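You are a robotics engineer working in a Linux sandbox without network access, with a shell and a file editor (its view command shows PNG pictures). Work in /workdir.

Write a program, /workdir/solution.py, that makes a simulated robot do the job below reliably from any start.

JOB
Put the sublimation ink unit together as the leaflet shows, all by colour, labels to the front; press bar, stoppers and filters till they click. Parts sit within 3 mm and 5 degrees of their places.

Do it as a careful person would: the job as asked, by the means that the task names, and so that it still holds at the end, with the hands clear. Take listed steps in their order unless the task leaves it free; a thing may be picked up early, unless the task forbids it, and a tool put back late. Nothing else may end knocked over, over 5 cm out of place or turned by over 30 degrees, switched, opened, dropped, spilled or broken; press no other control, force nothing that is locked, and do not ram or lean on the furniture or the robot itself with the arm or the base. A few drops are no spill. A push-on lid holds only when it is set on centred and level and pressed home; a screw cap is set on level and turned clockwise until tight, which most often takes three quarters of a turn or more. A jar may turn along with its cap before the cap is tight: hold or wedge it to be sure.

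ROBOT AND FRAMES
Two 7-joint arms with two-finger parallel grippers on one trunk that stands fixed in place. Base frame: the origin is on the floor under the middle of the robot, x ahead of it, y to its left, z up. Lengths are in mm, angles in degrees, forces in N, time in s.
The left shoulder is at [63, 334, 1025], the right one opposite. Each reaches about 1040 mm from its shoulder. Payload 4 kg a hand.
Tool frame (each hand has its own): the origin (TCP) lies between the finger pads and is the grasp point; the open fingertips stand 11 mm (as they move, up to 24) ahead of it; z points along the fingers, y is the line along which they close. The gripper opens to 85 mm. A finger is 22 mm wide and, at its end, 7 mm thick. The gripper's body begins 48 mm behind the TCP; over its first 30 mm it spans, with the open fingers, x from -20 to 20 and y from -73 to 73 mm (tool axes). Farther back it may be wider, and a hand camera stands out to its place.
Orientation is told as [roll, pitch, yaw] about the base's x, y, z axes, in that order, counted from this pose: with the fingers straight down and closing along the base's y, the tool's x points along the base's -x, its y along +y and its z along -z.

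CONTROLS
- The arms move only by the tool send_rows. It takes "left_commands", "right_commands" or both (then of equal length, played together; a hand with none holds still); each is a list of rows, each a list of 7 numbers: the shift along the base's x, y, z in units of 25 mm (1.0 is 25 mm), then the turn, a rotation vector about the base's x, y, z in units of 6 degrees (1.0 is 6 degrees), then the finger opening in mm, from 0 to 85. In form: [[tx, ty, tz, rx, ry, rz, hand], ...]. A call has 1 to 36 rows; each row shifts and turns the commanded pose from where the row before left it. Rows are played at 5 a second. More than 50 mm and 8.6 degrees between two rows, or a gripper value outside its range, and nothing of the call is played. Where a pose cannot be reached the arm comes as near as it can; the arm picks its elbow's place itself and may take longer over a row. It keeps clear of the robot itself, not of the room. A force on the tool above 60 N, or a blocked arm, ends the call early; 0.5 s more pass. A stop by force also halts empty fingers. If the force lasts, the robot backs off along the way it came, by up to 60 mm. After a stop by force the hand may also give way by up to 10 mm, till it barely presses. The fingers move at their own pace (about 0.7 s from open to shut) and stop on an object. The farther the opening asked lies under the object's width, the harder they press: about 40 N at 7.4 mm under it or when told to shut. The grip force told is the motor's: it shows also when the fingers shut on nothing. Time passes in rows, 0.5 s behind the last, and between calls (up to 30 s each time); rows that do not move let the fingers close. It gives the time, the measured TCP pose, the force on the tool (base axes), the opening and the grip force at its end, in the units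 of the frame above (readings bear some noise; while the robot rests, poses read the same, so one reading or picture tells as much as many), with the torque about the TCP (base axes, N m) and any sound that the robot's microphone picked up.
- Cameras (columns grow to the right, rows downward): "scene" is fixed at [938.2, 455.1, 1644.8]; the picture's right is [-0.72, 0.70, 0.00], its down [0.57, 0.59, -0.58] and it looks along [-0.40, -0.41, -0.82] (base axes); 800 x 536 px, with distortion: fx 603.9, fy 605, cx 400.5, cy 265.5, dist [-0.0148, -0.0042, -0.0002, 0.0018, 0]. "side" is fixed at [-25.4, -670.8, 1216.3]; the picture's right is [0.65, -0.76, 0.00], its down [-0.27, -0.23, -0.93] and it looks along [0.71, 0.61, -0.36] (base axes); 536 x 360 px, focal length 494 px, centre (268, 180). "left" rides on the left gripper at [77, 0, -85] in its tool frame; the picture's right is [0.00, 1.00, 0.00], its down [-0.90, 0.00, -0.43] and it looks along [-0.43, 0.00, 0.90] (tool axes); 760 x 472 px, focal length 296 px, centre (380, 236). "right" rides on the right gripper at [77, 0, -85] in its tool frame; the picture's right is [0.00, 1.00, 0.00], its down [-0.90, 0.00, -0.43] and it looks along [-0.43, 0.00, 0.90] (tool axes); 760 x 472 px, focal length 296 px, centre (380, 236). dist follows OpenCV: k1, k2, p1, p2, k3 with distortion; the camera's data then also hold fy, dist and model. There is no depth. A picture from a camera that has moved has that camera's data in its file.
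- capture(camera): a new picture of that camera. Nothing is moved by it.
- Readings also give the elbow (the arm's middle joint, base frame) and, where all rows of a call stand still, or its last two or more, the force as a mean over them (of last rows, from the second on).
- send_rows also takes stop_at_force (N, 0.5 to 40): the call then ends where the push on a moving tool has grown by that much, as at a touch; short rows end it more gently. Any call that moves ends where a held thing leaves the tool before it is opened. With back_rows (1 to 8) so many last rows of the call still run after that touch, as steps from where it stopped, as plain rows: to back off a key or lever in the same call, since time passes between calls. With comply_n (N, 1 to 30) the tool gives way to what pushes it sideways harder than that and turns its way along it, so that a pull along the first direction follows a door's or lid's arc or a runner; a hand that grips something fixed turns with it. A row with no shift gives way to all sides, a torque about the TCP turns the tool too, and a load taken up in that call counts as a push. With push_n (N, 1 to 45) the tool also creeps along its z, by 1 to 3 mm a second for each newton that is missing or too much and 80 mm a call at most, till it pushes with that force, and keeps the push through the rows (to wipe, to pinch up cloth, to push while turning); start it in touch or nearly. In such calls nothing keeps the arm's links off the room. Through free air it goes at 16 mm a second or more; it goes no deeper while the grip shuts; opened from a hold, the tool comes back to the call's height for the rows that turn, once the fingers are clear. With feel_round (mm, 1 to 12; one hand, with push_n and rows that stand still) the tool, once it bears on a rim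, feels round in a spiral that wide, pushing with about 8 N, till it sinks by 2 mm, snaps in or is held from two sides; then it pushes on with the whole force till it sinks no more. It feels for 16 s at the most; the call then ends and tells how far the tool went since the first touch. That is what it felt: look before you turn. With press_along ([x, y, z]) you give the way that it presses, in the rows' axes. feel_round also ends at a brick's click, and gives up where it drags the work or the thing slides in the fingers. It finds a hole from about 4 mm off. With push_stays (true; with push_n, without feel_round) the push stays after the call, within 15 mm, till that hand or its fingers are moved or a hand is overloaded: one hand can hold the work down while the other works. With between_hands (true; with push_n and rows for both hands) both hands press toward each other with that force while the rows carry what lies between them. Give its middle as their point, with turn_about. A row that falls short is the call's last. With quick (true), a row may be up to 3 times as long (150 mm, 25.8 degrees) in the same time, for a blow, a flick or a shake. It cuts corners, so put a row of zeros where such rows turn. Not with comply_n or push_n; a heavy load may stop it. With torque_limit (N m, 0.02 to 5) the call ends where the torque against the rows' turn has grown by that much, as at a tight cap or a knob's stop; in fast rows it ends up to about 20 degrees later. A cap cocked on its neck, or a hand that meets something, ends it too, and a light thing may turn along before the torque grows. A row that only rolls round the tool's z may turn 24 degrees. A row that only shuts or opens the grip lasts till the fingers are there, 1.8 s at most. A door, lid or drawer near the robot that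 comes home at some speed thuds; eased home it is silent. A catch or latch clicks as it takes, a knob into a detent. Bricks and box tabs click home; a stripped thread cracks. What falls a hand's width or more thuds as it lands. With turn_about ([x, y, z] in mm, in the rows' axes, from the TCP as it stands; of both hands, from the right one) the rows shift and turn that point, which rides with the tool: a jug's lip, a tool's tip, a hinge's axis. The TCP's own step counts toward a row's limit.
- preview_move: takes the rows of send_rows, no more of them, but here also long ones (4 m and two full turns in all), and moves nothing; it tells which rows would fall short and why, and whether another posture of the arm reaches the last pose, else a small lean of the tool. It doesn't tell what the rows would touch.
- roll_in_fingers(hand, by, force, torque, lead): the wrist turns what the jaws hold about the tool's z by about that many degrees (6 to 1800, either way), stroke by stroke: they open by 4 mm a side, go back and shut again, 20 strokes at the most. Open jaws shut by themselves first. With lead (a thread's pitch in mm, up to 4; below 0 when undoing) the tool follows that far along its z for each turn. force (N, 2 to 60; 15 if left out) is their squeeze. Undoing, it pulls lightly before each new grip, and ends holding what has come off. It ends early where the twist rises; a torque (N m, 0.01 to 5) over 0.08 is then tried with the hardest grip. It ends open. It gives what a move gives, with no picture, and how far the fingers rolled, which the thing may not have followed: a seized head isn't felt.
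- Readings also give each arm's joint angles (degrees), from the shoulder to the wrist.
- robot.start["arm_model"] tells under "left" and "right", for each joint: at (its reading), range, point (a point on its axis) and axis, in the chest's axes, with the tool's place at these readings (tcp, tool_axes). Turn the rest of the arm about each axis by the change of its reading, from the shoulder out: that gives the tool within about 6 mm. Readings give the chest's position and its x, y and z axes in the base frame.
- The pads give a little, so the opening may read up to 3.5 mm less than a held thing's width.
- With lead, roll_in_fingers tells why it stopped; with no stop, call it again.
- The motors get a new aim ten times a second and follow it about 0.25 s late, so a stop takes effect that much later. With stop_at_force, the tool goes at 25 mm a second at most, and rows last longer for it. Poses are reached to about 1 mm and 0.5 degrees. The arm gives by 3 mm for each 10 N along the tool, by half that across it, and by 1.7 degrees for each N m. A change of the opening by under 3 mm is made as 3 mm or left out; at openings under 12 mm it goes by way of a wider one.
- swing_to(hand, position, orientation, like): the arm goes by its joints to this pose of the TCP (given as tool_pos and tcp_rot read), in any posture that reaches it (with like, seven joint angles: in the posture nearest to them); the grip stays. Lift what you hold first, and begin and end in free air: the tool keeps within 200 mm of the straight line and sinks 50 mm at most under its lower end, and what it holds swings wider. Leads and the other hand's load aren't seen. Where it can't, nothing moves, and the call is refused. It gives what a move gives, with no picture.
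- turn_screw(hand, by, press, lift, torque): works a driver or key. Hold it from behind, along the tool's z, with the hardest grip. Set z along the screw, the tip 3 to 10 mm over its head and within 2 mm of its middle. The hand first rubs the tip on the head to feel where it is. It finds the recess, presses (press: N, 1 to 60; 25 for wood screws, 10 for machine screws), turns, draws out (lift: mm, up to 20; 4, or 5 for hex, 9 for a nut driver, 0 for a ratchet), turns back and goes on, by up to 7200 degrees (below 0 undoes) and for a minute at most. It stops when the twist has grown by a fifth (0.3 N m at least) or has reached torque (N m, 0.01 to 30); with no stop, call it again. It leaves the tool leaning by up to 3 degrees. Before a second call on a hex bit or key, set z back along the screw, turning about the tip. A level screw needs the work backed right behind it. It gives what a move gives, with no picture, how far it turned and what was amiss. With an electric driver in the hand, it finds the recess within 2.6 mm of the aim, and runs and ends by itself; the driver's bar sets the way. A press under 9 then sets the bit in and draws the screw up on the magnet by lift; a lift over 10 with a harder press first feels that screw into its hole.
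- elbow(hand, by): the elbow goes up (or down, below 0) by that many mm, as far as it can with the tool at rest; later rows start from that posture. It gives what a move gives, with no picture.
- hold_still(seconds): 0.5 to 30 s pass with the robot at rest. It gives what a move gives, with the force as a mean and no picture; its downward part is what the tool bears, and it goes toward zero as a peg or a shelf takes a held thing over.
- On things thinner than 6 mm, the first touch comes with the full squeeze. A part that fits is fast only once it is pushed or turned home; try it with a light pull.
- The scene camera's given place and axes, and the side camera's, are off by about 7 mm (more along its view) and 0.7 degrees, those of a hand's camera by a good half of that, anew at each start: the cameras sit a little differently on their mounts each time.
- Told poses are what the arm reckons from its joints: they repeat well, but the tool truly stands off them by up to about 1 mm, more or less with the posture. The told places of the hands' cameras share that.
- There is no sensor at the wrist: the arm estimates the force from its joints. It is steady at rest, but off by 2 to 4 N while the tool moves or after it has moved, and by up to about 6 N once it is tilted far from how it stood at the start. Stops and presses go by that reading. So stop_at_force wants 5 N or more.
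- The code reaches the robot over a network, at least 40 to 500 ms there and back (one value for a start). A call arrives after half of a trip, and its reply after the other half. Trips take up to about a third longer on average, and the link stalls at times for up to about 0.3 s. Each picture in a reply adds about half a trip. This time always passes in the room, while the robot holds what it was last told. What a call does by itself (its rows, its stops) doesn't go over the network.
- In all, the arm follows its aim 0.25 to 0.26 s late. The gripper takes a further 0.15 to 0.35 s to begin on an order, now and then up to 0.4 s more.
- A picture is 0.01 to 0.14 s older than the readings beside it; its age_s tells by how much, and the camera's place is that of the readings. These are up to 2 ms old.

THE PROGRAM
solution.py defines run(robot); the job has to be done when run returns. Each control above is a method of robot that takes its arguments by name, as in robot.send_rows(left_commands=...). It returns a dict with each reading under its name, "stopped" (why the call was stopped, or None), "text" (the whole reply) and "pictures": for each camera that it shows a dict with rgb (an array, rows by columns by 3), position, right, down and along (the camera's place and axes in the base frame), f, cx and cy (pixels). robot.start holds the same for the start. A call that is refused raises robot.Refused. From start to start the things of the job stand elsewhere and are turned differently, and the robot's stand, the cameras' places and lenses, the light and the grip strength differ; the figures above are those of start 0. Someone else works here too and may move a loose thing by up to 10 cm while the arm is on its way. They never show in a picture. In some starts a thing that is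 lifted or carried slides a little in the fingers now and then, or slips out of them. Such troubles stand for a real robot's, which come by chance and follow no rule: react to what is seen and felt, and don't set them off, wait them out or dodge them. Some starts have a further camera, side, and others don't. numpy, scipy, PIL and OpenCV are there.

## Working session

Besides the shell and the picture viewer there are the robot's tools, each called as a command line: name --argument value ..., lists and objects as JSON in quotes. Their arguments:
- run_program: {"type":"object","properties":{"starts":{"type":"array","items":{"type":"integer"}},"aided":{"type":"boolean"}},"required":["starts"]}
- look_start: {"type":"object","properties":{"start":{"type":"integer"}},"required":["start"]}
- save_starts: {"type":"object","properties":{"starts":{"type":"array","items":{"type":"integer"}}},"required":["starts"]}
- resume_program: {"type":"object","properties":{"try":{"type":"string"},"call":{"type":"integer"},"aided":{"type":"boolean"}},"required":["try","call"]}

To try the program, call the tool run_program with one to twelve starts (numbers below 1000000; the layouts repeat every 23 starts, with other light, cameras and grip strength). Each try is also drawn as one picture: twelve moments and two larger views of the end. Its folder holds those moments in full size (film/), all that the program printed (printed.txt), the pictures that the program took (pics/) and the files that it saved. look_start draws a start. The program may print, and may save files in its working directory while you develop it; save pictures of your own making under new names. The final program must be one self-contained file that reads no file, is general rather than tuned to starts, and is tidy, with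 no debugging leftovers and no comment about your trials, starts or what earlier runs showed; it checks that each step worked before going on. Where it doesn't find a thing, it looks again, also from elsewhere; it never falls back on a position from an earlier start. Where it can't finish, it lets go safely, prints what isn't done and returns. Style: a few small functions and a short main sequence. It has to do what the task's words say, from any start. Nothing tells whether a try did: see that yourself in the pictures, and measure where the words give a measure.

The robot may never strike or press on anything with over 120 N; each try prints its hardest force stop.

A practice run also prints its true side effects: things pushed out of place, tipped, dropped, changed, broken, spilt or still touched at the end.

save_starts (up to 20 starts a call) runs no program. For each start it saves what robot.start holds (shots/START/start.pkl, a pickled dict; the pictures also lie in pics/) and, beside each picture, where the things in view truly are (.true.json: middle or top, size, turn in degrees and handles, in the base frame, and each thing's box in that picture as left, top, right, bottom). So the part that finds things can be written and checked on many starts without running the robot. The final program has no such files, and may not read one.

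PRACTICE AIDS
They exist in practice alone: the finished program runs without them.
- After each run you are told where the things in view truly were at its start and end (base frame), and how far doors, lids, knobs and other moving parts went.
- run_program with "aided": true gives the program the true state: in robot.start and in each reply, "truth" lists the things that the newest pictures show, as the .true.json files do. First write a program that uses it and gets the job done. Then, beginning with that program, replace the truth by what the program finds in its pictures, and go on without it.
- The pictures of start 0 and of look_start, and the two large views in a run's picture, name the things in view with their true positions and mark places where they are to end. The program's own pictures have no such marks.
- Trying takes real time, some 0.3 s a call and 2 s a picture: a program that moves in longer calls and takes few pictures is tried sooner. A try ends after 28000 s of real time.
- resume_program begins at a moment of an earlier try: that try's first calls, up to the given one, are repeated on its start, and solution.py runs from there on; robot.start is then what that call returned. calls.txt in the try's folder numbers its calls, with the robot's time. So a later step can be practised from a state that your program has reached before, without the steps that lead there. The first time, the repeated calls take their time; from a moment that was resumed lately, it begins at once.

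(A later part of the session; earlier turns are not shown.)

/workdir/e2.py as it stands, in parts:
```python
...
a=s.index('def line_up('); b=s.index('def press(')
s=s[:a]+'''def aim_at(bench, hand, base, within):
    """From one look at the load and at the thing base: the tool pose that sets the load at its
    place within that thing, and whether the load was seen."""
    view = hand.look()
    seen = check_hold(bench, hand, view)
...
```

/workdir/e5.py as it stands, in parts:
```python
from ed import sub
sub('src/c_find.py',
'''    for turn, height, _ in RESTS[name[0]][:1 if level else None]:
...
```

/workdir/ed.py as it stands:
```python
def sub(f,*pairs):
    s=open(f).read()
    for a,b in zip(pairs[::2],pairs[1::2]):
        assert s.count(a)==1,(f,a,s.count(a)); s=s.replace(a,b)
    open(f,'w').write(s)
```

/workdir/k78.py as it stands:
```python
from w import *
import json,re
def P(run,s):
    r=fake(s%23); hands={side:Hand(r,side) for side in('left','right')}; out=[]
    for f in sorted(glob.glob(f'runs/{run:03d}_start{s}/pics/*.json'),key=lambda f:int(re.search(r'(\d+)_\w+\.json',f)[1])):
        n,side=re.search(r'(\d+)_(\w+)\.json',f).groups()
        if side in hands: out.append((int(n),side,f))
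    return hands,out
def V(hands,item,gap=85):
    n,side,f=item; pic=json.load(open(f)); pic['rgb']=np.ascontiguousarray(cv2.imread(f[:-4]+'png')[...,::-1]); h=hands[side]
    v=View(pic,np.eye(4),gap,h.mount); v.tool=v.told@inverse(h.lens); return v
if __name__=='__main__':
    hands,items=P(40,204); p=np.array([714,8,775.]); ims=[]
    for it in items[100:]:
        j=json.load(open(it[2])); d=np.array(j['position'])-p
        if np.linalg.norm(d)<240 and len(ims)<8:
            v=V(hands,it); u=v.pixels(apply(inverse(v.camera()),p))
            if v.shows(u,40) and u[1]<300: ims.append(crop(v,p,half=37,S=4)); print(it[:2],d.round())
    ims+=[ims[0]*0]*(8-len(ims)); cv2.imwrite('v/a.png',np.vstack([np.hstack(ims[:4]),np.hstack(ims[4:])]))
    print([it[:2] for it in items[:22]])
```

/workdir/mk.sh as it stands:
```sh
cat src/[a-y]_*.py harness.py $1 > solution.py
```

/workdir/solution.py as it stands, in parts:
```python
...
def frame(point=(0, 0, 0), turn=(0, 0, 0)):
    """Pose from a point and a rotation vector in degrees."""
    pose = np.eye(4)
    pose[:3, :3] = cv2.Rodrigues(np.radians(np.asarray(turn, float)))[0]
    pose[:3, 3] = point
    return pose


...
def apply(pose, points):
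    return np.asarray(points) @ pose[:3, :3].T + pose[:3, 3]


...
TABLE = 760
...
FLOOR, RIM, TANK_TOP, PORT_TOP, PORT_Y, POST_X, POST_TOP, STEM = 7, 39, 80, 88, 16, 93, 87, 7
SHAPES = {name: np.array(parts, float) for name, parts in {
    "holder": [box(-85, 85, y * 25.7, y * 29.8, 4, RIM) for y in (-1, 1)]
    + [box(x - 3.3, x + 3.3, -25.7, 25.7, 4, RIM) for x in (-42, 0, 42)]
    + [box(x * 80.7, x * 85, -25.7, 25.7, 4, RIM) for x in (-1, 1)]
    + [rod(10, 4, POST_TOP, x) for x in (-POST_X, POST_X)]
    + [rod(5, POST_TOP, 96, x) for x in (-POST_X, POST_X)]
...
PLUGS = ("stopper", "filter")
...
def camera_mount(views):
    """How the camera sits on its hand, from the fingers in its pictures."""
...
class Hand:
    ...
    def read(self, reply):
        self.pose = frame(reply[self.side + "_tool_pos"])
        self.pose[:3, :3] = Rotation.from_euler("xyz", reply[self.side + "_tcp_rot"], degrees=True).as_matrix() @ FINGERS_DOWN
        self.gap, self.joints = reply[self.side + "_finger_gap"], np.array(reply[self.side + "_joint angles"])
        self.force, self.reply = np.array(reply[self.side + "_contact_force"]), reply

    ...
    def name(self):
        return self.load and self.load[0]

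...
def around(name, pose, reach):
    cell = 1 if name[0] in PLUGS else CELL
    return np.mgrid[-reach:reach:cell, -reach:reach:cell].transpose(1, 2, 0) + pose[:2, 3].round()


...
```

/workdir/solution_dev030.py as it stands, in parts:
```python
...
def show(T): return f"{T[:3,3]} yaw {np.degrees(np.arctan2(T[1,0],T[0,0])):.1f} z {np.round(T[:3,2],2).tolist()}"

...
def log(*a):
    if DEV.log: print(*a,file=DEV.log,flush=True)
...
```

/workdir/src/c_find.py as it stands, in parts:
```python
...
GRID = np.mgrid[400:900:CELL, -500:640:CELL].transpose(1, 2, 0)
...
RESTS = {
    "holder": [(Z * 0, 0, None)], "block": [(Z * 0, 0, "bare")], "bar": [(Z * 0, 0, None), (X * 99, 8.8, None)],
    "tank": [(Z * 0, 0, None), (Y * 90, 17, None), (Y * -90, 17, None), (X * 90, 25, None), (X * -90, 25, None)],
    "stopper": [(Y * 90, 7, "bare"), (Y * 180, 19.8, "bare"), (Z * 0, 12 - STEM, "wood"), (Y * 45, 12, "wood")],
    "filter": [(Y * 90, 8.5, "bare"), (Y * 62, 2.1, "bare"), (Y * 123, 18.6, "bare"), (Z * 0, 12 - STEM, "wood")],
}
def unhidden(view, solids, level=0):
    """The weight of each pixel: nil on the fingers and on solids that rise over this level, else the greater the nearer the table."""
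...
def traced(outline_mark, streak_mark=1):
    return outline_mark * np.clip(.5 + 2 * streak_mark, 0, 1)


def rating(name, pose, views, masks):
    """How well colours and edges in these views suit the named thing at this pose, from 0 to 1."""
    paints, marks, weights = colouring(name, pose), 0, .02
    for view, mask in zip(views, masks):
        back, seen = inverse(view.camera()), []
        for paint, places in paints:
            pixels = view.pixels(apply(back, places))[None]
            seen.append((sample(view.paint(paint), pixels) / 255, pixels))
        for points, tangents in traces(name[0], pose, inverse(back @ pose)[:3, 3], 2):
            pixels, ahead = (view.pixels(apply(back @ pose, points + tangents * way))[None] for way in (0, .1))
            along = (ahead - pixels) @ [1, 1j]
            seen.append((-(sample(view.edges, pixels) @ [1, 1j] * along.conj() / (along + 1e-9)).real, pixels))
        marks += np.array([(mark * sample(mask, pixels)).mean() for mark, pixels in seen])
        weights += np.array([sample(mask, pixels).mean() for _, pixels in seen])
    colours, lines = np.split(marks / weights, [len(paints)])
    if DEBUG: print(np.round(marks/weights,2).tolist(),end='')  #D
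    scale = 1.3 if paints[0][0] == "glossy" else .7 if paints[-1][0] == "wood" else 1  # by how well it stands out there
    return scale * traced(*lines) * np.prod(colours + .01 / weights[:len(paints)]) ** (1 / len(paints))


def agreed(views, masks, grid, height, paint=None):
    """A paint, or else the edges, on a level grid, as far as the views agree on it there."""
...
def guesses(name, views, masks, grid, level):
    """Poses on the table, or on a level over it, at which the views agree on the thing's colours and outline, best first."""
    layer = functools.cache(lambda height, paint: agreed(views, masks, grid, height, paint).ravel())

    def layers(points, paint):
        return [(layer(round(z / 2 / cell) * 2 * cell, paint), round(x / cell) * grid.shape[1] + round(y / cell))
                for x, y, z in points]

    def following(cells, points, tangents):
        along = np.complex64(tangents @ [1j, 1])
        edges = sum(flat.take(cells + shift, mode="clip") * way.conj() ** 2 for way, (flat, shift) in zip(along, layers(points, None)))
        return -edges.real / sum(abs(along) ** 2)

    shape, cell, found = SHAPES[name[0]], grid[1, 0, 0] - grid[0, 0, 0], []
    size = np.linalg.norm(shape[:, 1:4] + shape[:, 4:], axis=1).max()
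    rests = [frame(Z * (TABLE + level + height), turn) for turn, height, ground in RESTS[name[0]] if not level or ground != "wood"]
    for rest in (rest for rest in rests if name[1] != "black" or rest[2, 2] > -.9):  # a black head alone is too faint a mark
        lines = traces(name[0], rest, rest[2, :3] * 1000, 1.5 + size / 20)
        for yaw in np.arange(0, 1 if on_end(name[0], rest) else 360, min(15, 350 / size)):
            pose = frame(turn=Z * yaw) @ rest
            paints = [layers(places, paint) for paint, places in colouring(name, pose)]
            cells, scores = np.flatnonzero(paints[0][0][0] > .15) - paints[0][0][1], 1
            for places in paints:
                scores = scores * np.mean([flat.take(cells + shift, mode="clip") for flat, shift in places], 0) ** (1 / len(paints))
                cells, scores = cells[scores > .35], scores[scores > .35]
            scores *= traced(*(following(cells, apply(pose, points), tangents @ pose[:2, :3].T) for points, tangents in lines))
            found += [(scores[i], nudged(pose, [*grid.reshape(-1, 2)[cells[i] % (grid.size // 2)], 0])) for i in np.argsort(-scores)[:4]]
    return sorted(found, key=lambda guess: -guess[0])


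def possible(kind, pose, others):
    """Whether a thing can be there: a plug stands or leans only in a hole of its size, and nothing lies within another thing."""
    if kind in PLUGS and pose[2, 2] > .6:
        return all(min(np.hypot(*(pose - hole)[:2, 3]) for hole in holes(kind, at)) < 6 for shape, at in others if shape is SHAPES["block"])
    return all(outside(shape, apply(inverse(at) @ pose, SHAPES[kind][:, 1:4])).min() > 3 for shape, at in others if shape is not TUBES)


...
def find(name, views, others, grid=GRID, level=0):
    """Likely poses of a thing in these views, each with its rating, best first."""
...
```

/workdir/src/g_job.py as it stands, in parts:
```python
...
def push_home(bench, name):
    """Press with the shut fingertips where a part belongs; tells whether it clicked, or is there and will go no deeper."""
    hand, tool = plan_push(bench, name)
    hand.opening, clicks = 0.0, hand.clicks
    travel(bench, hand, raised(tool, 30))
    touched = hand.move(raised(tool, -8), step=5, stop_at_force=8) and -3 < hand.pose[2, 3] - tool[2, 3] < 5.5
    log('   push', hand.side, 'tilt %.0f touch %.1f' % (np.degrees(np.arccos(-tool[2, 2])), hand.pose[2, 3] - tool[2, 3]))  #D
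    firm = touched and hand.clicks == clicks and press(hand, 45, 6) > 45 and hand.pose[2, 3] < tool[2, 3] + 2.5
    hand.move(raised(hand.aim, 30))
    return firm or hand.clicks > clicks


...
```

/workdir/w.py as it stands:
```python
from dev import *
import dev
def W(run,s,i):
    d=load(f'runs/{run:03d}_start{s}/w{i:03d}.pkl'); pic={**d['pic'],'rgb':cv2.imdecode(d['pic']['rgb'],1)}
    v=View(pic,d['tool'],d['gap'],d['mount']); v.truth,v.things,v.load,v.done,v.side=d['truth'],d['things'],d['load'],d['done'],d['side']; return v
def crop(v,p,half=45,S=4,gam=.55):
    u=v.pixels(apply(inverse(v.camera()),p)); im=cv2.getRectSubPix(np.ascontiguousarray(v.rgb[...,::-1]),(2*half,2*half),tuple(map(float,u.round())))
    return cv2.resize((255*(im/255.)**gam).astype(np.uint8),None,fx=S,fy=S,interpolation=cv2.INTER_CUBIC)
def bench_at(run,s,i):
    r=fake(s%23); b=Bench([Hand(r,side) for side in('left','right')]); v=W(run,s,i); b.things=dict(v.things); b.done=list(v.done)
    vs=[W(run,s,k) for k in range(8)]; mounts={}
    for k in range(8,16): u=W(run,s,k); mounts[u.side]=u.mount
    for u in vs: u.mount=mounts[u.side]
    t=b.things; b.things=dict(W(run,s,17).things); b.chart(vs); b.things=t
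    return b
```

View /workdir/v/a.png

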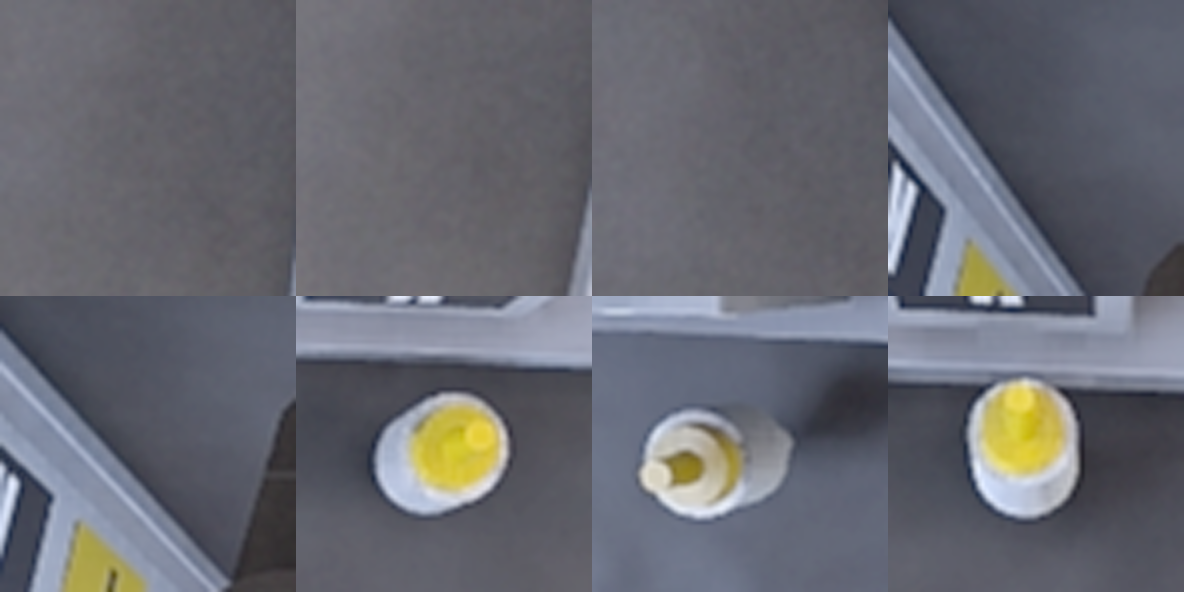

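```bash
cd /workdir && export OMP_NUM_THREADS=1 OPENBLAS_NUM_THREADS=1 && sh mk.sh && cat > k79.py <<'E'
from k78 import *
ims=[]
for s,p,rad in ((203,[635,-130,767.],95),(208,[715,-152,767.],95)):
    hands,items=P(40,s); p=np.array(p); calls={int(l.split()[0]):l.split()[1] for l in open(f'runs/040_start{s}/calls.txt')}; row=[]
    for it in items[18:]:
        v=V(hands,it); t=v.tool
        if np.linalg.norm(t[:2,3]-p[:2])<rad and t[2,3]<850:
            q=t[:3,3]+t[:3,2]*22-Z*45; tilt=np.degrees(np.arccos(-t[2,2]))
            print(s,it[:2],calls[it[0]],t[:3,3].round(),'tilt %.0f'%tilt,'ahead',t[:3,2].round(2).tolist(),'x',t[:3,0].round(2).tolist())
            c=crop(v,q,half=50,S=3); cv2.putText(c,f'{s} {it[0]} tilt {tilt:.0f}',(5,20),0,.6,(0,255,0),2); row.append(c)
    ims+=row
ims=ims[:12]; ims+=[ims[0]*0]*(-len(ims)%4); cv2.imwrite('v/a.png',np.vstack([np.hstack(ims[i:i+4]) for i in range(0,len(ims),4)]))
E
python k79.py; cp final_040.py solution.py
```

```text
203 (352, 'left') 534.2 [587. -98. 834.] tilt 55 ahead [0.37, -0.73, -0.57] x [0.26, -0.51, 0.82]
203 (417, 'right') 643.3 [ 638. -171.  837.] tilt 45 ahead [0.45, -0.54, -0.71] x [0.45, -0.54, 0.71]
203 (438, 'right') 669.5 [ 690. -176.  837.] tilt 45 ahead [0.54, -0.46, -0.71] x [0.54, -0.45, 0.71]
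203 (546, 'right') 874.2 [ 715. -179.  836.] tilt 45 ahead [0.46, -0.54, -0.71] x [0.45, -0.54, 0.71]
203 (764, 'right') 1220.8 [ 720. -134.  837.] tilt 0 ahead [0.01, -0.0, -1.0] x [1.0, 0.03, 0.01]
203 (820, 'left') 1323.2 [ 591. -173.  837.] tilt 45 ahead [0.71, 0.02, -0.7] x [0.7, 0.02, 0.71]
208 (437, 'left') 688.2 [ 695. -146.  835.] tilt 45 ahead [0.7, -0.12, -0.71] x [0.7, -0.12, 0.71]
208 (467, 'right') 720.1 [ 700. -149.  835.] tilt 45 ahead [0.7, -0.13, -0.71] x [0.7, -0.12, 0.71]
208 (574, 'right') 893.0 [ 748. -159.  838.] tilt 10 ahead [0.16, -0.07, -0.98] x [0.4, 0.91, 0.0]
208 (622, 'right') 972.3 [ 662. -152.  837.] tilt 10 ahead [0.09, -0.15, -0.98] x [0.86, 0.52, -0.0]
208 (671, 'right') 1074.2 [754. -91. 839.] tilt 14 ahead [0.07, 0.23, -0.97] x [-0.49, 0.86, 0.17]
```

View /workdir/v/a.png

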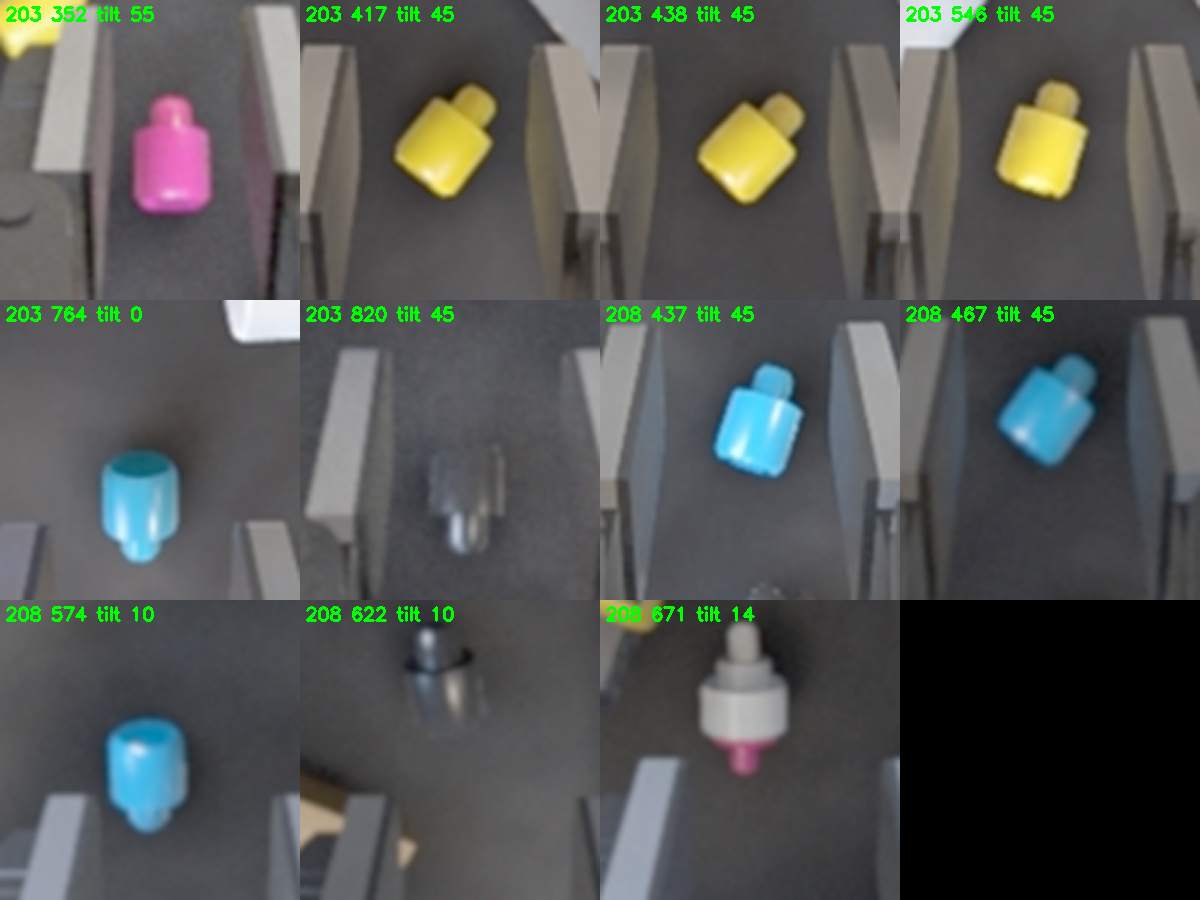

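```bash
cd /workdir && export OMP_NUM_THREADS=1 OPENBLAS_NUM_THREADS=1 && python - <<'E'
from ed import sub
sub('src/c_find.py','''(Y * 123, 18.6, "bare"), (Z * 0, 12 - STEM, "wood")],''','''(Y * 123, 18.6, "bare"), (Z * 0, 0, "bare"), (Z * 0, 12 - STEM, "wood")],''',
'''    """Whether a thing can be there: a plug stands or leans only in a hole of its size, and nothing lies within another thing."""
    if kind in PLUGS and pose[2, 2] > .6:''','''    """Whether a thing can be there: a plug stands only on the table or in a hole of its size, and nothing lies within another thing."""
    if kind in PLUGS and pose[2, 2] > .6 and pose[2, 3] > TABLE + 2:''')
E
sh mk.sh; cat > k80.py <<'E'
from k78 import *
def setup(s):
    hands,items=P(40,s); seen={'left':[],'right':[]}
    for it in items[:10]: seen[it[1]].append(it)
    for side,L in seen.items():
        hands[side].mount[:]=camera_mount([V(hands,it,85 if k==0 or k%2 else 40) for k,it in enumerate(L)])
    return hands,items
def H(x,y,yaw): return frame([x,y,760],Z*yaw)@frame([-32,0,0])
CASES=[]
def case(s,upto,n,xy,holder,block):
    hands,items=setup(s); vs=[V(hands,it) for it in items if it[0]<upto][-3:]
    others=[(SHAPES['holder'],H(*holder)),(SHAPES['block'],frame([*block[:2],760],Z*block[2]))]
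    CASES.append((s,n,vs,others,around(n,frame([*xy,0]),130),0))
for u,xy in ((417,(635,-130)),(438,(690,-176)),(546,(715,-179))): case(203,u,('stopper','yellow'),xy,(651,52,-88),(530,-105,-90))
for u in (437,467): case(208,u,('stopper','cyan'),(715,-152),(691,38,-90),(601,-83,-89))
case(204,851,('filter','yellow'),(714,8),(771,43,-92),(637,-86,-89))
n=('stopper','magenta')
for I in ([88,89,90],[116,117,118],[119,120,121]):
    b=bench_at(36,182,I[-1]); CASES.append((182,n,[W(36,182,i) for i in I],b.others(n),around(n,frame([755,29,0]),130),0))
import pickle
if __name__=='__main__':
  for s,n,vs,others,grid,lv in CASES:
    masks=[unhidden(v,others) for v in vs]; top={}
    for sc,p in guesses(n,vs,masks,grid,0): top.setdefault(round(float(p[2,2]),1),round(float(sc),2))
    print(s,top,[('%.2f'%r,p[:3,3].round().tolist(),round(float(p[2,2]),1)) for r,p in find(n,vs,others,grid)[:3]],flush=True)
E
time python k80.py; cp final_040.py solution.py
```

```text
203 {1.0: 0.5, 0.7: 0.42, -1.0: 0.39, 0.0: 0.28} [('0.37', [648.0, -185.0, 780.0], -1.0), ('0.22', [651.0, -198.0, 767.0], 0.0), ('0.17', [641.0, -178.0, 767.0], 0.0)]
203 {0.0: 0.17, -1.0: 0.16, 1.0: 0.15, 0.7: 0.12} [('0.13', [648.0, -179.0, 780.0], -1.0), ('0.11', [649.0, -197.0, 767.0], 0.0), ('0.08', [696.0, -54.0, 767.0], 0.0)]
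203 {-1.0: 0.42, 0.0: 0.27, 0.7: 0.13, 1.0: 0.11} [('0.40', [726.0, -192.0, 780.0], -1.0), ('0.28', [731.0, -199.0, 767.0], 0.0), ('0.27', [726.0, -201.0, 767.0], 0.0)]
208 {-1.0: 0.41, 0.0: 0.33} [('0.36', [711.0, -150.0, 780.0], -1.0), ('0.36', [723.0, -156.0, 767.0], 0.0), ('0.25', [708.0, -142.0, 767.0], 0.0)]
208 {-1.0: 0.39, 0.0: 0.28} [('0.29', [717.0, -153.0, 780.0], -1.0), ('0.27', [720.0, -161.0, 767.0], 0.0), ('0.21', [718.0, -141.0, 767.0], 0.0)]
204 {1.0: 0.42, 0.5: 0.18, -0.5: 0.12, 0.0: 0.12} [('0.47', [712.0, 6.0, 760.0], 1.0)]
182 {-1.0: 0.65, 0.0: 0.11} [('0.70', [755.0, 29.0, 780.0], -1.0)]
182 {-1.0: 0.59, 0.0: 0.14} [('0.66', [755.0, 30.0, 780.0], -1.0)]
182 {-1.0: 0.52, 0.0: 0.14} [('0.63', [755.0, 30.0, 780.0], -1.0)]
real	0m23.342s
user	0m22.692s
sys	0m1.157s
```

```bash
cd /workdir && export OMP_NUM_THREADS=1 OPENBLAS_NUM_THREADS=1 && python - <<'E'
from ed import sub
sub('src/c_find.py','''    rests = [frame(Z * (TABLE + level + height), turn) for turn, height, ground in RESTS[name[0]] if not level or ground != "wood"]
    for rest in (rest for rest in rests if name[1] != "black" or rest[2, 2] > -.9):  # a black head alone is too faint a mark
''','''    for rest in (frame(Z * (TABLE + level + height), turn) for turn, height, ground in RESTS[name[0]] if not level or ground != "wood"):
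''','''            scores *= traced(*(following(cells, apply(pose, points), tangents @ pose[:2, :3].T) for points, tangents in lines))
''','''            scores *= traced(*(following(cells, apply(pose, points), tangents @ pose[:2, :3].T) for points, tangents in lines))
            scores -= handicap(pose)
''','''** (1 / len(paints))


def agreed''','''** (1 / len(paints)) - handicap(pose)


def agreed''','''def rating(name''','''def handicap(pose):
    """What is taken off the rating of a stopper on its head, for one that lies with its stem away looks much the same."""
    return .3 * (pose[2, 2] < -.9)


def rating(name''')
E
sh mk.sh; cat > k81.py <<'E'
from w import *
import re,sys
run=int(sys.argv[1]); n=0; riv=[]
for f in sorted(glob.glob(f'runs/0{run}_start*/log.txt')):
    s=int(re.search(r'start(\d+)',f)[1]); spots_=0
    for l in open(f):
        m=re.search(r'w(\d+) (inspect|spot) (\w+) (stopper|filter) \| ([\d.]+) \[(.*?)\] yaw \S+ z \[(.*?)\]',l)
        if not m or float(m[5])<.2: continue
        w=int(m[1]); name=(m[4],m[3]); p=np.array(m[6].split(),float); z=np.array(m[7].split(','),float)
        if p[2]>790: continue
        if m[2]=='spot':
            if w!=15 or m[4]!='filter' or m[3] not in('black','yellow'): continue
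            V=[W(run,s,k) for k in range(16)]; mounts={v.side:v.mount for v in V[8:]}
            for v in V: v.mount=mounts[v.side]
            T=W(run,s,17).things; others=[(SHAPES[k[0]],q) for k,q in T.items() if k[0] not in PLUGS]; grid=GRID
        else:
            V=[W(run,s,k) for k in (w-2,w-1,w)]; others=[(SHAPES[k[0]],q) for k,q in V[2].things.items() if k!=name]; grid=around(name,frame(p),60)
        F=find(name,V,others,grid); n+=1
        r,q=F[0]; riv.append(max([a for a,o in F if abs(o[2,3]-760)<.1 or o[2,2]<-.9],default=0)/r)
        if np.linalg.norm(q[:3,3]-p)>4 or q[:3,2]@z<.9 or riv[-1]>.6: print(run,s,w,m[2],name,'old',m[5],p,z,'new %.2f'%r,show(q),'rival %.2f'%riv[-1],flush=True)
print(run,n,np.sort(riv)[-6:].round(2).tolist())
E
(timeout 330 python k81.py 37 > v/r37.txt 2>&1 &) ; timeout 330 python k81.py 38; python k80.py; cat v/r37.txt; cp final_040.py solution.py
```

```text
38 199 15 spot ('filter', 'yellow') old 0.41 [594.7 281.  768.5] [-0.9 -0.3  0. ] new 0.18 [591.4 279.8 762.1] yaw -162.5 z [-0.84, -0.27, 0.47] rival 0.73
38 74 [0.0, 0.2, 0.25, 0.26, 0.3, 0.73]
203 {1.0: 0.5, 0.7: 0.42, 0.0: 0.28, -1.0: 0.09} [('0.22', [651.0, -198.0, 767.0], 0.0), ('0.17', [641.0, -178.0, 767.0], 0.0), ('0.10', [655.0, -192.0, 767.0], 0.0)]
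203 {0.0: 0.17, 1.0: 0.15, 0.7: 0.12, -1.0: -0.14} [('0.11', [649.0, -197.0, 767.0], 0.0), ('0.08', [696.0, -54.0, 767.0], 0.0), ('0.06', [641.0, -177.0, 767.0], 0.0)]
203 {0.0: 0.27, 0.7: 0.13, -1.0: 0.12, 1.0: 0.11} [('0.28', [731.0, -199.0, 767.0], 0.0), ('0.27', [726.0, -201.0, 767.0], 0.0), ('0.17', [718.0, -188.0, 767.0], 0.0)]
208 {0.0: 0.33, -1.0: 0.11} [('0.36', [723.0, -156.0, 767.0], 0.0), ('0.25', [708.0, -142.0, 767.0], 0.0), ('0.24', [715.0, -158.0, 767.0], 0.0)]
208 {0.0: 0.28, -1.0: 0.09} [('0.27', [720.0, -161.0, 767.0], 0.0), ('0.21', [718.0, -141.0, 767.0], 0.0), ('0.20', [727.0, -155.0, 767.0], 0.0)]
204 {1.0: 0.42, 0.5: 0.18, -0.5: 0.12, 0.0: 0.12} [('0.47', [712.0, 6.0, 760.0], 1.0)]
182 {-1.0: 0.35, 0.0: 0.11} [('0.40', [755.0, 29.0, 780.0], -1.0)]
182 {-1.0: 0.29, 0.0: 0.14} [('0.36', [755.0, 30.0, 780.0], -1.0)]
182 {-1.0: 0.22, 0.0: 0.14} [('0.33', [755.0, 30.0, 780.0], -1.0), ('0.08', [754.0, 35.0, 767.0], 0.0), ('0.06', [761.0, 53.0, 767.0], 0.0)]
37 190 91 inspect ('stopper', 'black') old 0.32 [700.2 -65.2 779.8] [ 0. -0. -1.] new 0.17 [692.9 -69.4 767. ] yaw 13.4 z [0.97, 0.23, 0.0] rival 0.00
37 190 94 inspect ('stopper', 'black') old 0.28 [712.2 -72.7 779.8] [ 0. -0. -1.] new 0.14 [714.3 -67.7 767. ] yaw 168.3 z [-0.98, 0.2, 0.0] rival 0.00
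37 190 113 inspect ('stopper', 'black') old 0.28 [ 739.4 -113.   779.8] [ 0. -0. -1.] new 0.12 [ 729.1 -111.4  767. ] yaw 13.7 z [0.97, 0.24, 0.0] rival 0.00
37 190 116 inspect ('stopper', 'black') old 0.32 [ 756.2 -115.5  767. ] [-0.8 -0.7  0. ] new 0.16 [ 752.  -105.8  767. ] yaw -149.4 z [-0.86, -0.51, 0.0] rival 0.00
37 193 71 inspect ('stopper', 'black') old 0.29 [606.6 -71.3 779.8] [ 0. -0. -1.] new 0.23 [619.2 -75.7 767. ] yaw 159.2 z [-0.93, 0.36, 0.0] rival 0.00
37 193 75 inspect ('stopper', 'black') old 0.29 [606.8 -71.3 779.8] [ 0. -0. -1.] new 0.22 [619.1 -75.6 767. ] yaw 163.2 z [-0.96, 0.29, 0.0] rival 0.00
37 73 [0.0, 0.0, 0.0, 0.0, 0.0, 0.48]
```

```bash
cd /workdir && cat final.sh && sh final.sh && diff solution.py final_040.py; wc solution.py; python3 -c "import ast;ast.parse(open('solution.py').read())"
```

```text
cat src/[a-y]_*.py | grep -v '#D$' | python -c "import sys; sys.stdout.write(sys.stdin.read().rstrip()+'\n')" > solution.py
452c452
<     "filter": [(Y * 90, 8.5, "bare"), (Y * 62, 2.1, "bare"), (Y * 123, 18.6, "bare"), (Z * 0, 0, "bare"), (Z * 0, 12 - STEM, "wood")],
---
>     "filter": [(Y * 90, 8.5, "bare"), (Y * 62, 2.1, "bare"), (Y * 123, 18.6, "bare"), (Z * 0, 12 - STEM, "wood")],
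497,501d496
< def handicap(pose):
<     """What is taken off the rating of a stopper on its head, for one that lies with its stem away looks much the same."""
<     return .3 * (pose[2, 2] < -.9)
< 
< 
518c513
<     return scale * traced(*lines) * np.prod(colours + .01 / weights[:len(paints)]) ** (1 / len(paints)) - handicap(pose)
---
>     return scale * traced(*lines) * np.prod(colours + .01 / weights[:len(paints)]) ** (1 / len(paints))
547c542,543
<     for rest in (frame(Z * (TABLE + level + height), turn) for turn, height, ground in RESTS[name[0]] if not level or ground != "wood"):
---
>     rests = [frame(Z * (TABLE + level + height), turn) for turn, height, ground in RESTS[name[0]] if not level or ground != "wood"]
>     for rest in (rest for rest in rests if name[1] != "black" or rest[2, 2] > -.9):  # a black head alone is too faint a mark
557d552
<             scores -= handicap(pose)
563,564c558,559
<     """Whether a thing can be there: a plug stands only on the table or in a hole of its size, and nothing lies within another thing."""
<     if kind in PLUGS and pose[2, 2] > .6 and pose[2, 3] > TABLE + 2:
---
>     """Whether a thing can be there: a plug stands or leans only in a hole of its size, and nothing lies within another thing."""
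>     if kind in PLUGS and pose[2, 2] > .6:
 1594 10819 80944 solution.py
```

run_program --starts '[210,211,212,213,214]'

```text
start 210: the program ran to its end; ended at 1600 s after 955 calls; force stops 0; side effects: none; picture: runs/041_start210/film.png
truly, at the start (base frame, mm): ink tank holder middle [783.0, 89.0, 808.0], turned 91.0 degrees; cyan ink tank middle [584.0, 73.0, 804.0], turned 52.0 degrees; magenta ink tank middle [605.0, 437.0, 804.0], turned 119.0 degrees; yellow ink tank middle [698.0, 245.0, 804.0], turned -76.0 degrees; black ink tank middle [806.0, 339.0, 804.0], turned 24.0 degrees; retaining bar middle [568.0, 251.0, 766.0], turned -89.0 degrees; cyan fill stopper middle [724.0, -78.0, 767.0], turned -75.0 degrees; magenta fill stopper middle [645.0, 222.0, 767.0], turned 76.0 degrees; yellow fill stopper middle [691.0, 177.0, 767.0], turned -19.0 degrees; black fill stopper middle [670.0, 130.0, 767.0], turned -91.0 degrees; cyan air filter middle [562.0, -56.0, 768.0], turned 172.0 degrees; magenta air filter middle [704.0, -7.0, 768.0], turned 161.0 degrees; yellow air filter middle [697.0, 80.0, 768.0], turned -111.0 degrees; black air filter middle [627.0, 168.0, 768.0], turned -167.0 degrees; plug block middle [630.0, -55.0, 766.0], turned -90.0 degrees
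truly, at the end (base frame, mm): ink tank holder middle [783.0, 89.0, 808.0], turned 91.0 degrees; cyan ink tank middle [787.0, -7.0, 811.0], turned 91.0 degrees; magenta ink tank middle [786.0, 36.0, 811.0], turned 90.0 degrees; yellow ink tank middle [785.0, 77.0, 811.0], turned 91.0 degrees; black ink tank middle [785.0, 119.0, 811.0], turned 91.0 degrees; retaining bar middle [785.0, 57.0, 866.0], turned 91.0 degrees; cyan fill stopper middle [803.0, -6.0, 858.0], turned -152.0 degrees; magenta fill stopper middle [802.0, 36.0, 858.0], turned -63.0 degrees; yellow fill stopper middle [801.0, 78.0, 858.0], turned 88.0 degrees; black fill stopper middle [801.0, 119.0, 858.0], turned 80.0 degrees; cyan air filter middle [771.0, -7.0, 863.0], turned -178.0 degrees; magenta air filter middle [770.0, 36.0, 863.0], turned 160.0 degrees; yellow air filter middle [769.0, 77.0, 863.0], turned -51.0 degrees; black air filter middle [769.0, 119.0, 863.0], turned -179.0 degrees
truly, parts that move: sticky roll turns from 0 (shut) to 360 (open) degrees: 0 at the start, 0 to 0 on the way, 0 at the end
black tank: it slipped out of the fingers
black stopper: it slipped out of the fingers
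The unit is assembled.

start 211: the program ran to its end; ended at 1509 s after 817 calls; force stops 0; side effects: none; picture: runs/041_start211/film.png
truly, at the start (base frame, mm): ink tank holder middle [784.0, 37.0, 808.0], turned -93.0 degrees; cyan ink tank middle [603.0, 246.0, 804.0], turned -72.0 degrees; magenta ink tank middle [781.0, 354.0, 804.0], turned -105.0 degrees; yellow ink tank middle [746.0, 231.0, 804.0], turned -21.0 degrees; black ink tank middle [630.0, 322.0, 804.0], turned 6.0 degrees; retaining bar middle [636.0, 103.0, 779.0], turned -68.0 degrees; cyan fill stopper middle [609.0, -126.0, 775.0], turned -90.0 degrees; magenta fill stopper middle [707.0, -68.0, 767.0], turned 32.0 degrees; yellow fill stopper middle [570.0, -109.0, 767.0], turned 12.0 degrees; black fill stopper middle [565.0, -176.0, 767.0], turned 110.0 degrees; cyan air filter middle [570.0, -77.0, 768.0], turned 43.0 degrees; magenta air filter middle [740.0, -163.0, 768.0], turned 138.0 degrees; yellow air filter middle [651.0, -42.0, 780.0], turned -90.0 degrees; black air filter middle [693.0, -161.0, 768.0], turned 107.0 degrees; plug block middle [630.0, -105.0, 766.0], turned -90.0 degrees; leaflet middle [729.0, -432.0, 893.0], turned -105.0 degrees
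truly, at the end (base frame, mm): ink tank holder middle [784.0, 37.0, 808.0], turned -93.0 degrees; cyan ink tank middle [788.0, 133.0, 811.0], turned -93.0 degrees; magenta ink tank middle [786.0, 91.0, 811.0], turned -93.0 degrees; yellow ink tank middle [784.0, 48.0, 811.0], turned -93.0 degrees; black ink tank middle [782.0, 6.0, 811.0], turned -93.0 degrees; retaining bar middle [784.0, 69.0, 866.0], turned -93.0 degrees; cyan fill stopper middle [772.0, 134.0, 858.0], turned -113.0 degrees; magenta fill stopper middle [770.0, 92.0, 858.0], turned -156.0 degrees; yellow fill stopper middle [768.0, 49.0, 858.0], turned -148.0 degrees; black fill stopper middle [766.0, 7.0, 858.0], turned 146.0 degrees; cyan air filter middle [804.0, 132.0, 863.0], turned 174.0 degrees; magenta air filter middle [802.0, 90.0, 863.0], turned -97.0 degrees; yellow air filter middle [800.0, 47.0, 863.0], turned -13.0 degrees; black air filter middle [798.0, 6.0, 863.0], turned -175.0 degrees; window sash middle [392.0, 593.0, 1545.0], turned to 0.0 degrees (shut 0.0, open 80.0)
truly, parts that move: window sash turns from 0 (shut) to 80 (open) degrees: 0 at the start, 0 to 0 on the way, 0 at the end; sticky roll turns from 0 (shut) to 360 (open) degrees: 0 at the start, 0 to 0 on the way, 0 at the end
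magenta stopper: it slipped out of the fingers
magenta filter: the magenta filter is not where it was
The unit is assembled.

start 212: the program ran to its end; ended at 1378 s after 805 calls; force stops 0; side effects: none; picture: runs/041_start212/film.png
truly, at the start (base frame, mm): ink tank holder middle [749.0, 52.0, 808.0], turned -87.0 degrees; cyan ink tank middle [659.0, 226.0, 804.0], turned -95.0 degrees; magenta ink tank middle [716.0, 290.0, 804.0], turned -32.0 degrees; yellow ink tank middle [730.0, 225.0, 804.0], turned -87.0 degrees; black ink tank middle [696.0, 366.0, 804.0], turned 60.0 degrees; retaining bar middle [625.0, 108.0, 779.0], turned -62.0 degrees; cyan fill stopper middle [569.0, -123.0, 767.0], turned 92.0 degrees; magenta fill stopper middle [574.0, -70.0, 767.0], turned -91.0 degrees; yellow fill stopper middle [702.0, -159.0, 767.0], turned 90.0 degrees; black fill stopper middle [751.0, -124.0, 767.0], turned -62.0 degrees; cyan air filter middle [651.0, -84.0, 780.0], turned -90.0 degrees; magenta air filter middle [705.0, -124.0, 768.0], turned -141.0 degrees; yellow air filter middle [562.0, -15.0, 768.0], turned 139.0 degrees; black air filter middle [651.0, -126.0, 780.0], turned -90.0 degrees; plug block middle [630.0, -105.0, 766.0], turned -90.0 degrees; leaflet middle [742.0, -433.0, 893.0], turned -103.0 degrees
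truly, at the end (base frame, mm): ink tank holder middle [749.0, 52.0, 808.0], turned -87.0 degrees; cyan ink tank middle [744.0, 146.0, 811.0], turned -87.0 degrees; magenta ink tank middle [746.0, 104.0, 811.0], turned -87.0 degrees; yellow ink tank middle [748.0, 62.0, 811.0], turned -87.0 degrees; black ink tank middle [750.0, 21.0, 811.0], turned -87.0 degrees; retaining bar middle [746.0, 84.0, 866.0], turned -87.0 degrees; cyan fill stopper middle [728.0, 146.0, 858.0], turned -158.0 degrees; magenta fill stopper middle [730.0, 104.0, 858.0], turned -148.0 degrees; yellow fill stopper middle [732.0, 62.0, 858.0], turned 173.0 degrees; black fill stopper middle [734.0, 20.0, 858.0], turned 170.0 degrees; cyan air filter middle [760.0, 147.0, 863.0], turned 33.0 degrees; magenta air filter middle [762.0, 105.0, 863.0], turned -121.0 degrees; yellow air filter middle [764.0, 63.0, 863.0], turned -111.0 degrees; black air filter middle [766.0, 21.0, 863.0], turned 2.0 degrees; window sash middle [392.0, 593.0, 1545.0], turned to 0.0 degrees (shut 0.0, open 80.0)
truly, parts that move: window sash turns from 0 (shut) to 80 (open) degrees: 0 at the start, 0 to 0 on the way, 0 at the end; sticky roll turns from 0 (shut) to 360 (open) degrees: 0 at the start, 0 to 0 on the way, 0 at the end
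black tank: it slipped out of the fingers
The unit is assembled.

start 213: the program ran to its end; ended at 1246 s after 718 calls; force stops 0; side effects: none; picture: runs/041_start213/film.png
truly, at the start (base frame, mm): ink tank holder middle [641.0, 138.0, 808.0], turned -90.0 degrees; cyan ink tank middle [515.0, 348.0, 804.0], turned -65.0 degrees; magenta ink tank middle [514.0, 469.0, 804.0], turned -55.0 degrees; yellow ink tank middle [652.0, 340.0, 804.0], turned -92.0 degrees; black ink tank middle [606.0, 427.0, 804.0], turned -25.0 degrees; retaining bar middle [523.0, 213.0, 779.0], turned -61.0 degrees; cyan fill stopper middle [509.0, -26.0, 775.0], turned -90.0 degrees; magenta fill stopper middle [469.0, -156.0, 767.0], turned -122.0 degrees; yellow fill stopper middle [704.0, 59.0, 767.0], turned -86.0 degrees; black fill stopper middle [705.0, -65.0, 767.0], turned -11.0 degrees; cyan air filter middle [705.0, 137.0, 768.0], turned 108.0 degrees; magenta air filter middle [461.0, -19.0, 768.0], turned 79.0 degrees; yellow air filter middle [624.0, -40.0, 768.0], turned -177.0 degrees; black air filter middle [460.0, -74.0, 769.0], turned 14.0 degrees; leaflet middle [643.0, -335.0, 893.0], turned -104.0 degrees; plug block middle [530.0, -5.0, 766.0], turned -90.0 degrees
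truly, at the end (base frame, mm): ink tank holder middle [641.0, 138.0, 808.0], turned -90.0 degrees; cyan ink tank middle [641.0, 233.0, 811.0], turned -90.0 degrees; magenta ink tank middle [640.0, 191.0, 811.0], turned -90.0 degrees; yellow ink tank middle [640.0, 149.0, 811.0], turned -90.0 degrees; black ink tank middle [640.0, 107.0, 811.0], turned -90.0 degrees; retaining bar middle [640.0, 170.0, 866.0], turned -90.0 degrees; cyan fill stopper middle [625.0, 233.0, 858.0], turned -80.0 degrees; magenta fill stopper middle [624.0, 191.0, 858.0], turned 157.0 degrees; yellow fill stopper middle [624.0, 149.0, 858.0], turned 167.0 degrees; black fill stopper middle [624.0, 107.0, 858.0], turned 146.0 degrees; cyan air filter middle [657.0, 233.0, 863.0], turned 60.0 degrees; magenta air filter middle [656.0, 191.0, 863.0], turned 50.0 degrees; yellow air filter middle [656.0, 149.0, 863.0], turned 57.0 degrees; black air filter middle [656.0, 107.0, 863.0], turned 12.0 degrees
truly, parts that move: sticky roll turns from 0 (shut) to 360 (open) degrees: 0 at the start, 0 to 0 on the way, 0 at the end
The unit is assembled.

start 214: the program ran to its end; ended at 1208 s after 737 calls; force stops 0; side effects: none; picture: runs/041_start214/film.png
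truly, at the start (base frame, mm): ink tank holder middle [691.0, 88.0, 808.0], turned -90.0 degrees; cyan ink tank middle [604.0, 309.0, 804.0], turned -91.0 degrees; magenta ink tank middle [706.0, 410.0, 804.0], turned 7.0 degrees; yellow ink tank middle [686.0, 285.0, 804.0], turned 14.0 degrees; black ink tank middle [775.0, 185.0, 804.0], turned 124.0 degrees; retaining bar middle [580.0, 156.0, 779.0], turned -66.0 degrees; cyan fill stopper middle [744.0, -79.0, 767.0], turned -80.0 degrees; magenta fill stopper middle [551.0, 308.0, 767.0], turned 155.0 degrees; yellow fill stopper middle [516.0, -113.0, 767.0], turned 66.0 degrees; black fill stopper middle [559.0, -34.0, 775.0], turned -90.0 degrees; cyan air filter middle [520.0, -166.0, 768.0], turned -29.0 degrees; magenta air filter middle [652.0, -90.0, 768.0], turned -54.0 degrees; yellow air filter middle [699.0, -87.0, 768.0], turned 3.0 degrees; black air filter middle [514.0, -68.0, 768.0], turned 105.0 degrees; plug block middle [580.0, -55.0, 766.0], turned -90.0 degrees; leaflet middle [693.0, -385.0, 893.0], turned -104.0 degrees
truly, at the end (base frame, mm): ink tank holder middle [691.0, 88.0, 808.0], turned -90.0 degrees; cyan ink tank middle [691.0, 183.0, 811.0], turned -90.0 degrees; magenta ink tank middle [690.0, 140.0, 811.0], turned -90.0 degrees; yellow ink tank middle [691.0, 98.0, 811.0], turned -90.0 degrees; black ink tank middle [691.0, 57.0, 811.0], turned -90.0 degrees; retaining bar middle [690.0, 120.0, 866.0], turned -90.0 degrees; cyan fill stopper middle [675.0, 184.0, 858.0], turned -178.0 degrees; magenta fill stopper middle [674.0, 140.0, 858.0], turned -178.0 degrees; yellow fill stopper middle [675.0, 98.0, 858.0], turned 174.0 degrees; black fill stopper middle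 [675.0, 57.0, 858.0], turned -18.0 degrees; cyan air filter middle [707.0, 183.0, 863.0], turned 179.0 degrees; magenta air filter middle [706.0, 140.0, 863.0], turned -11.0 degrees; yellow air filter middle [707.0, 98.0, 863.0], turned -30.0 degrees; black air filter middle [707.0, 57.0, 863.0], turned 153.0 degrees
truly, parts that move: sticky roll turns from 0 (shut) to 360 (open) degrees: 0 at the start, 0 to 0 on the way, 0 at the end
The unit is assembled.
```

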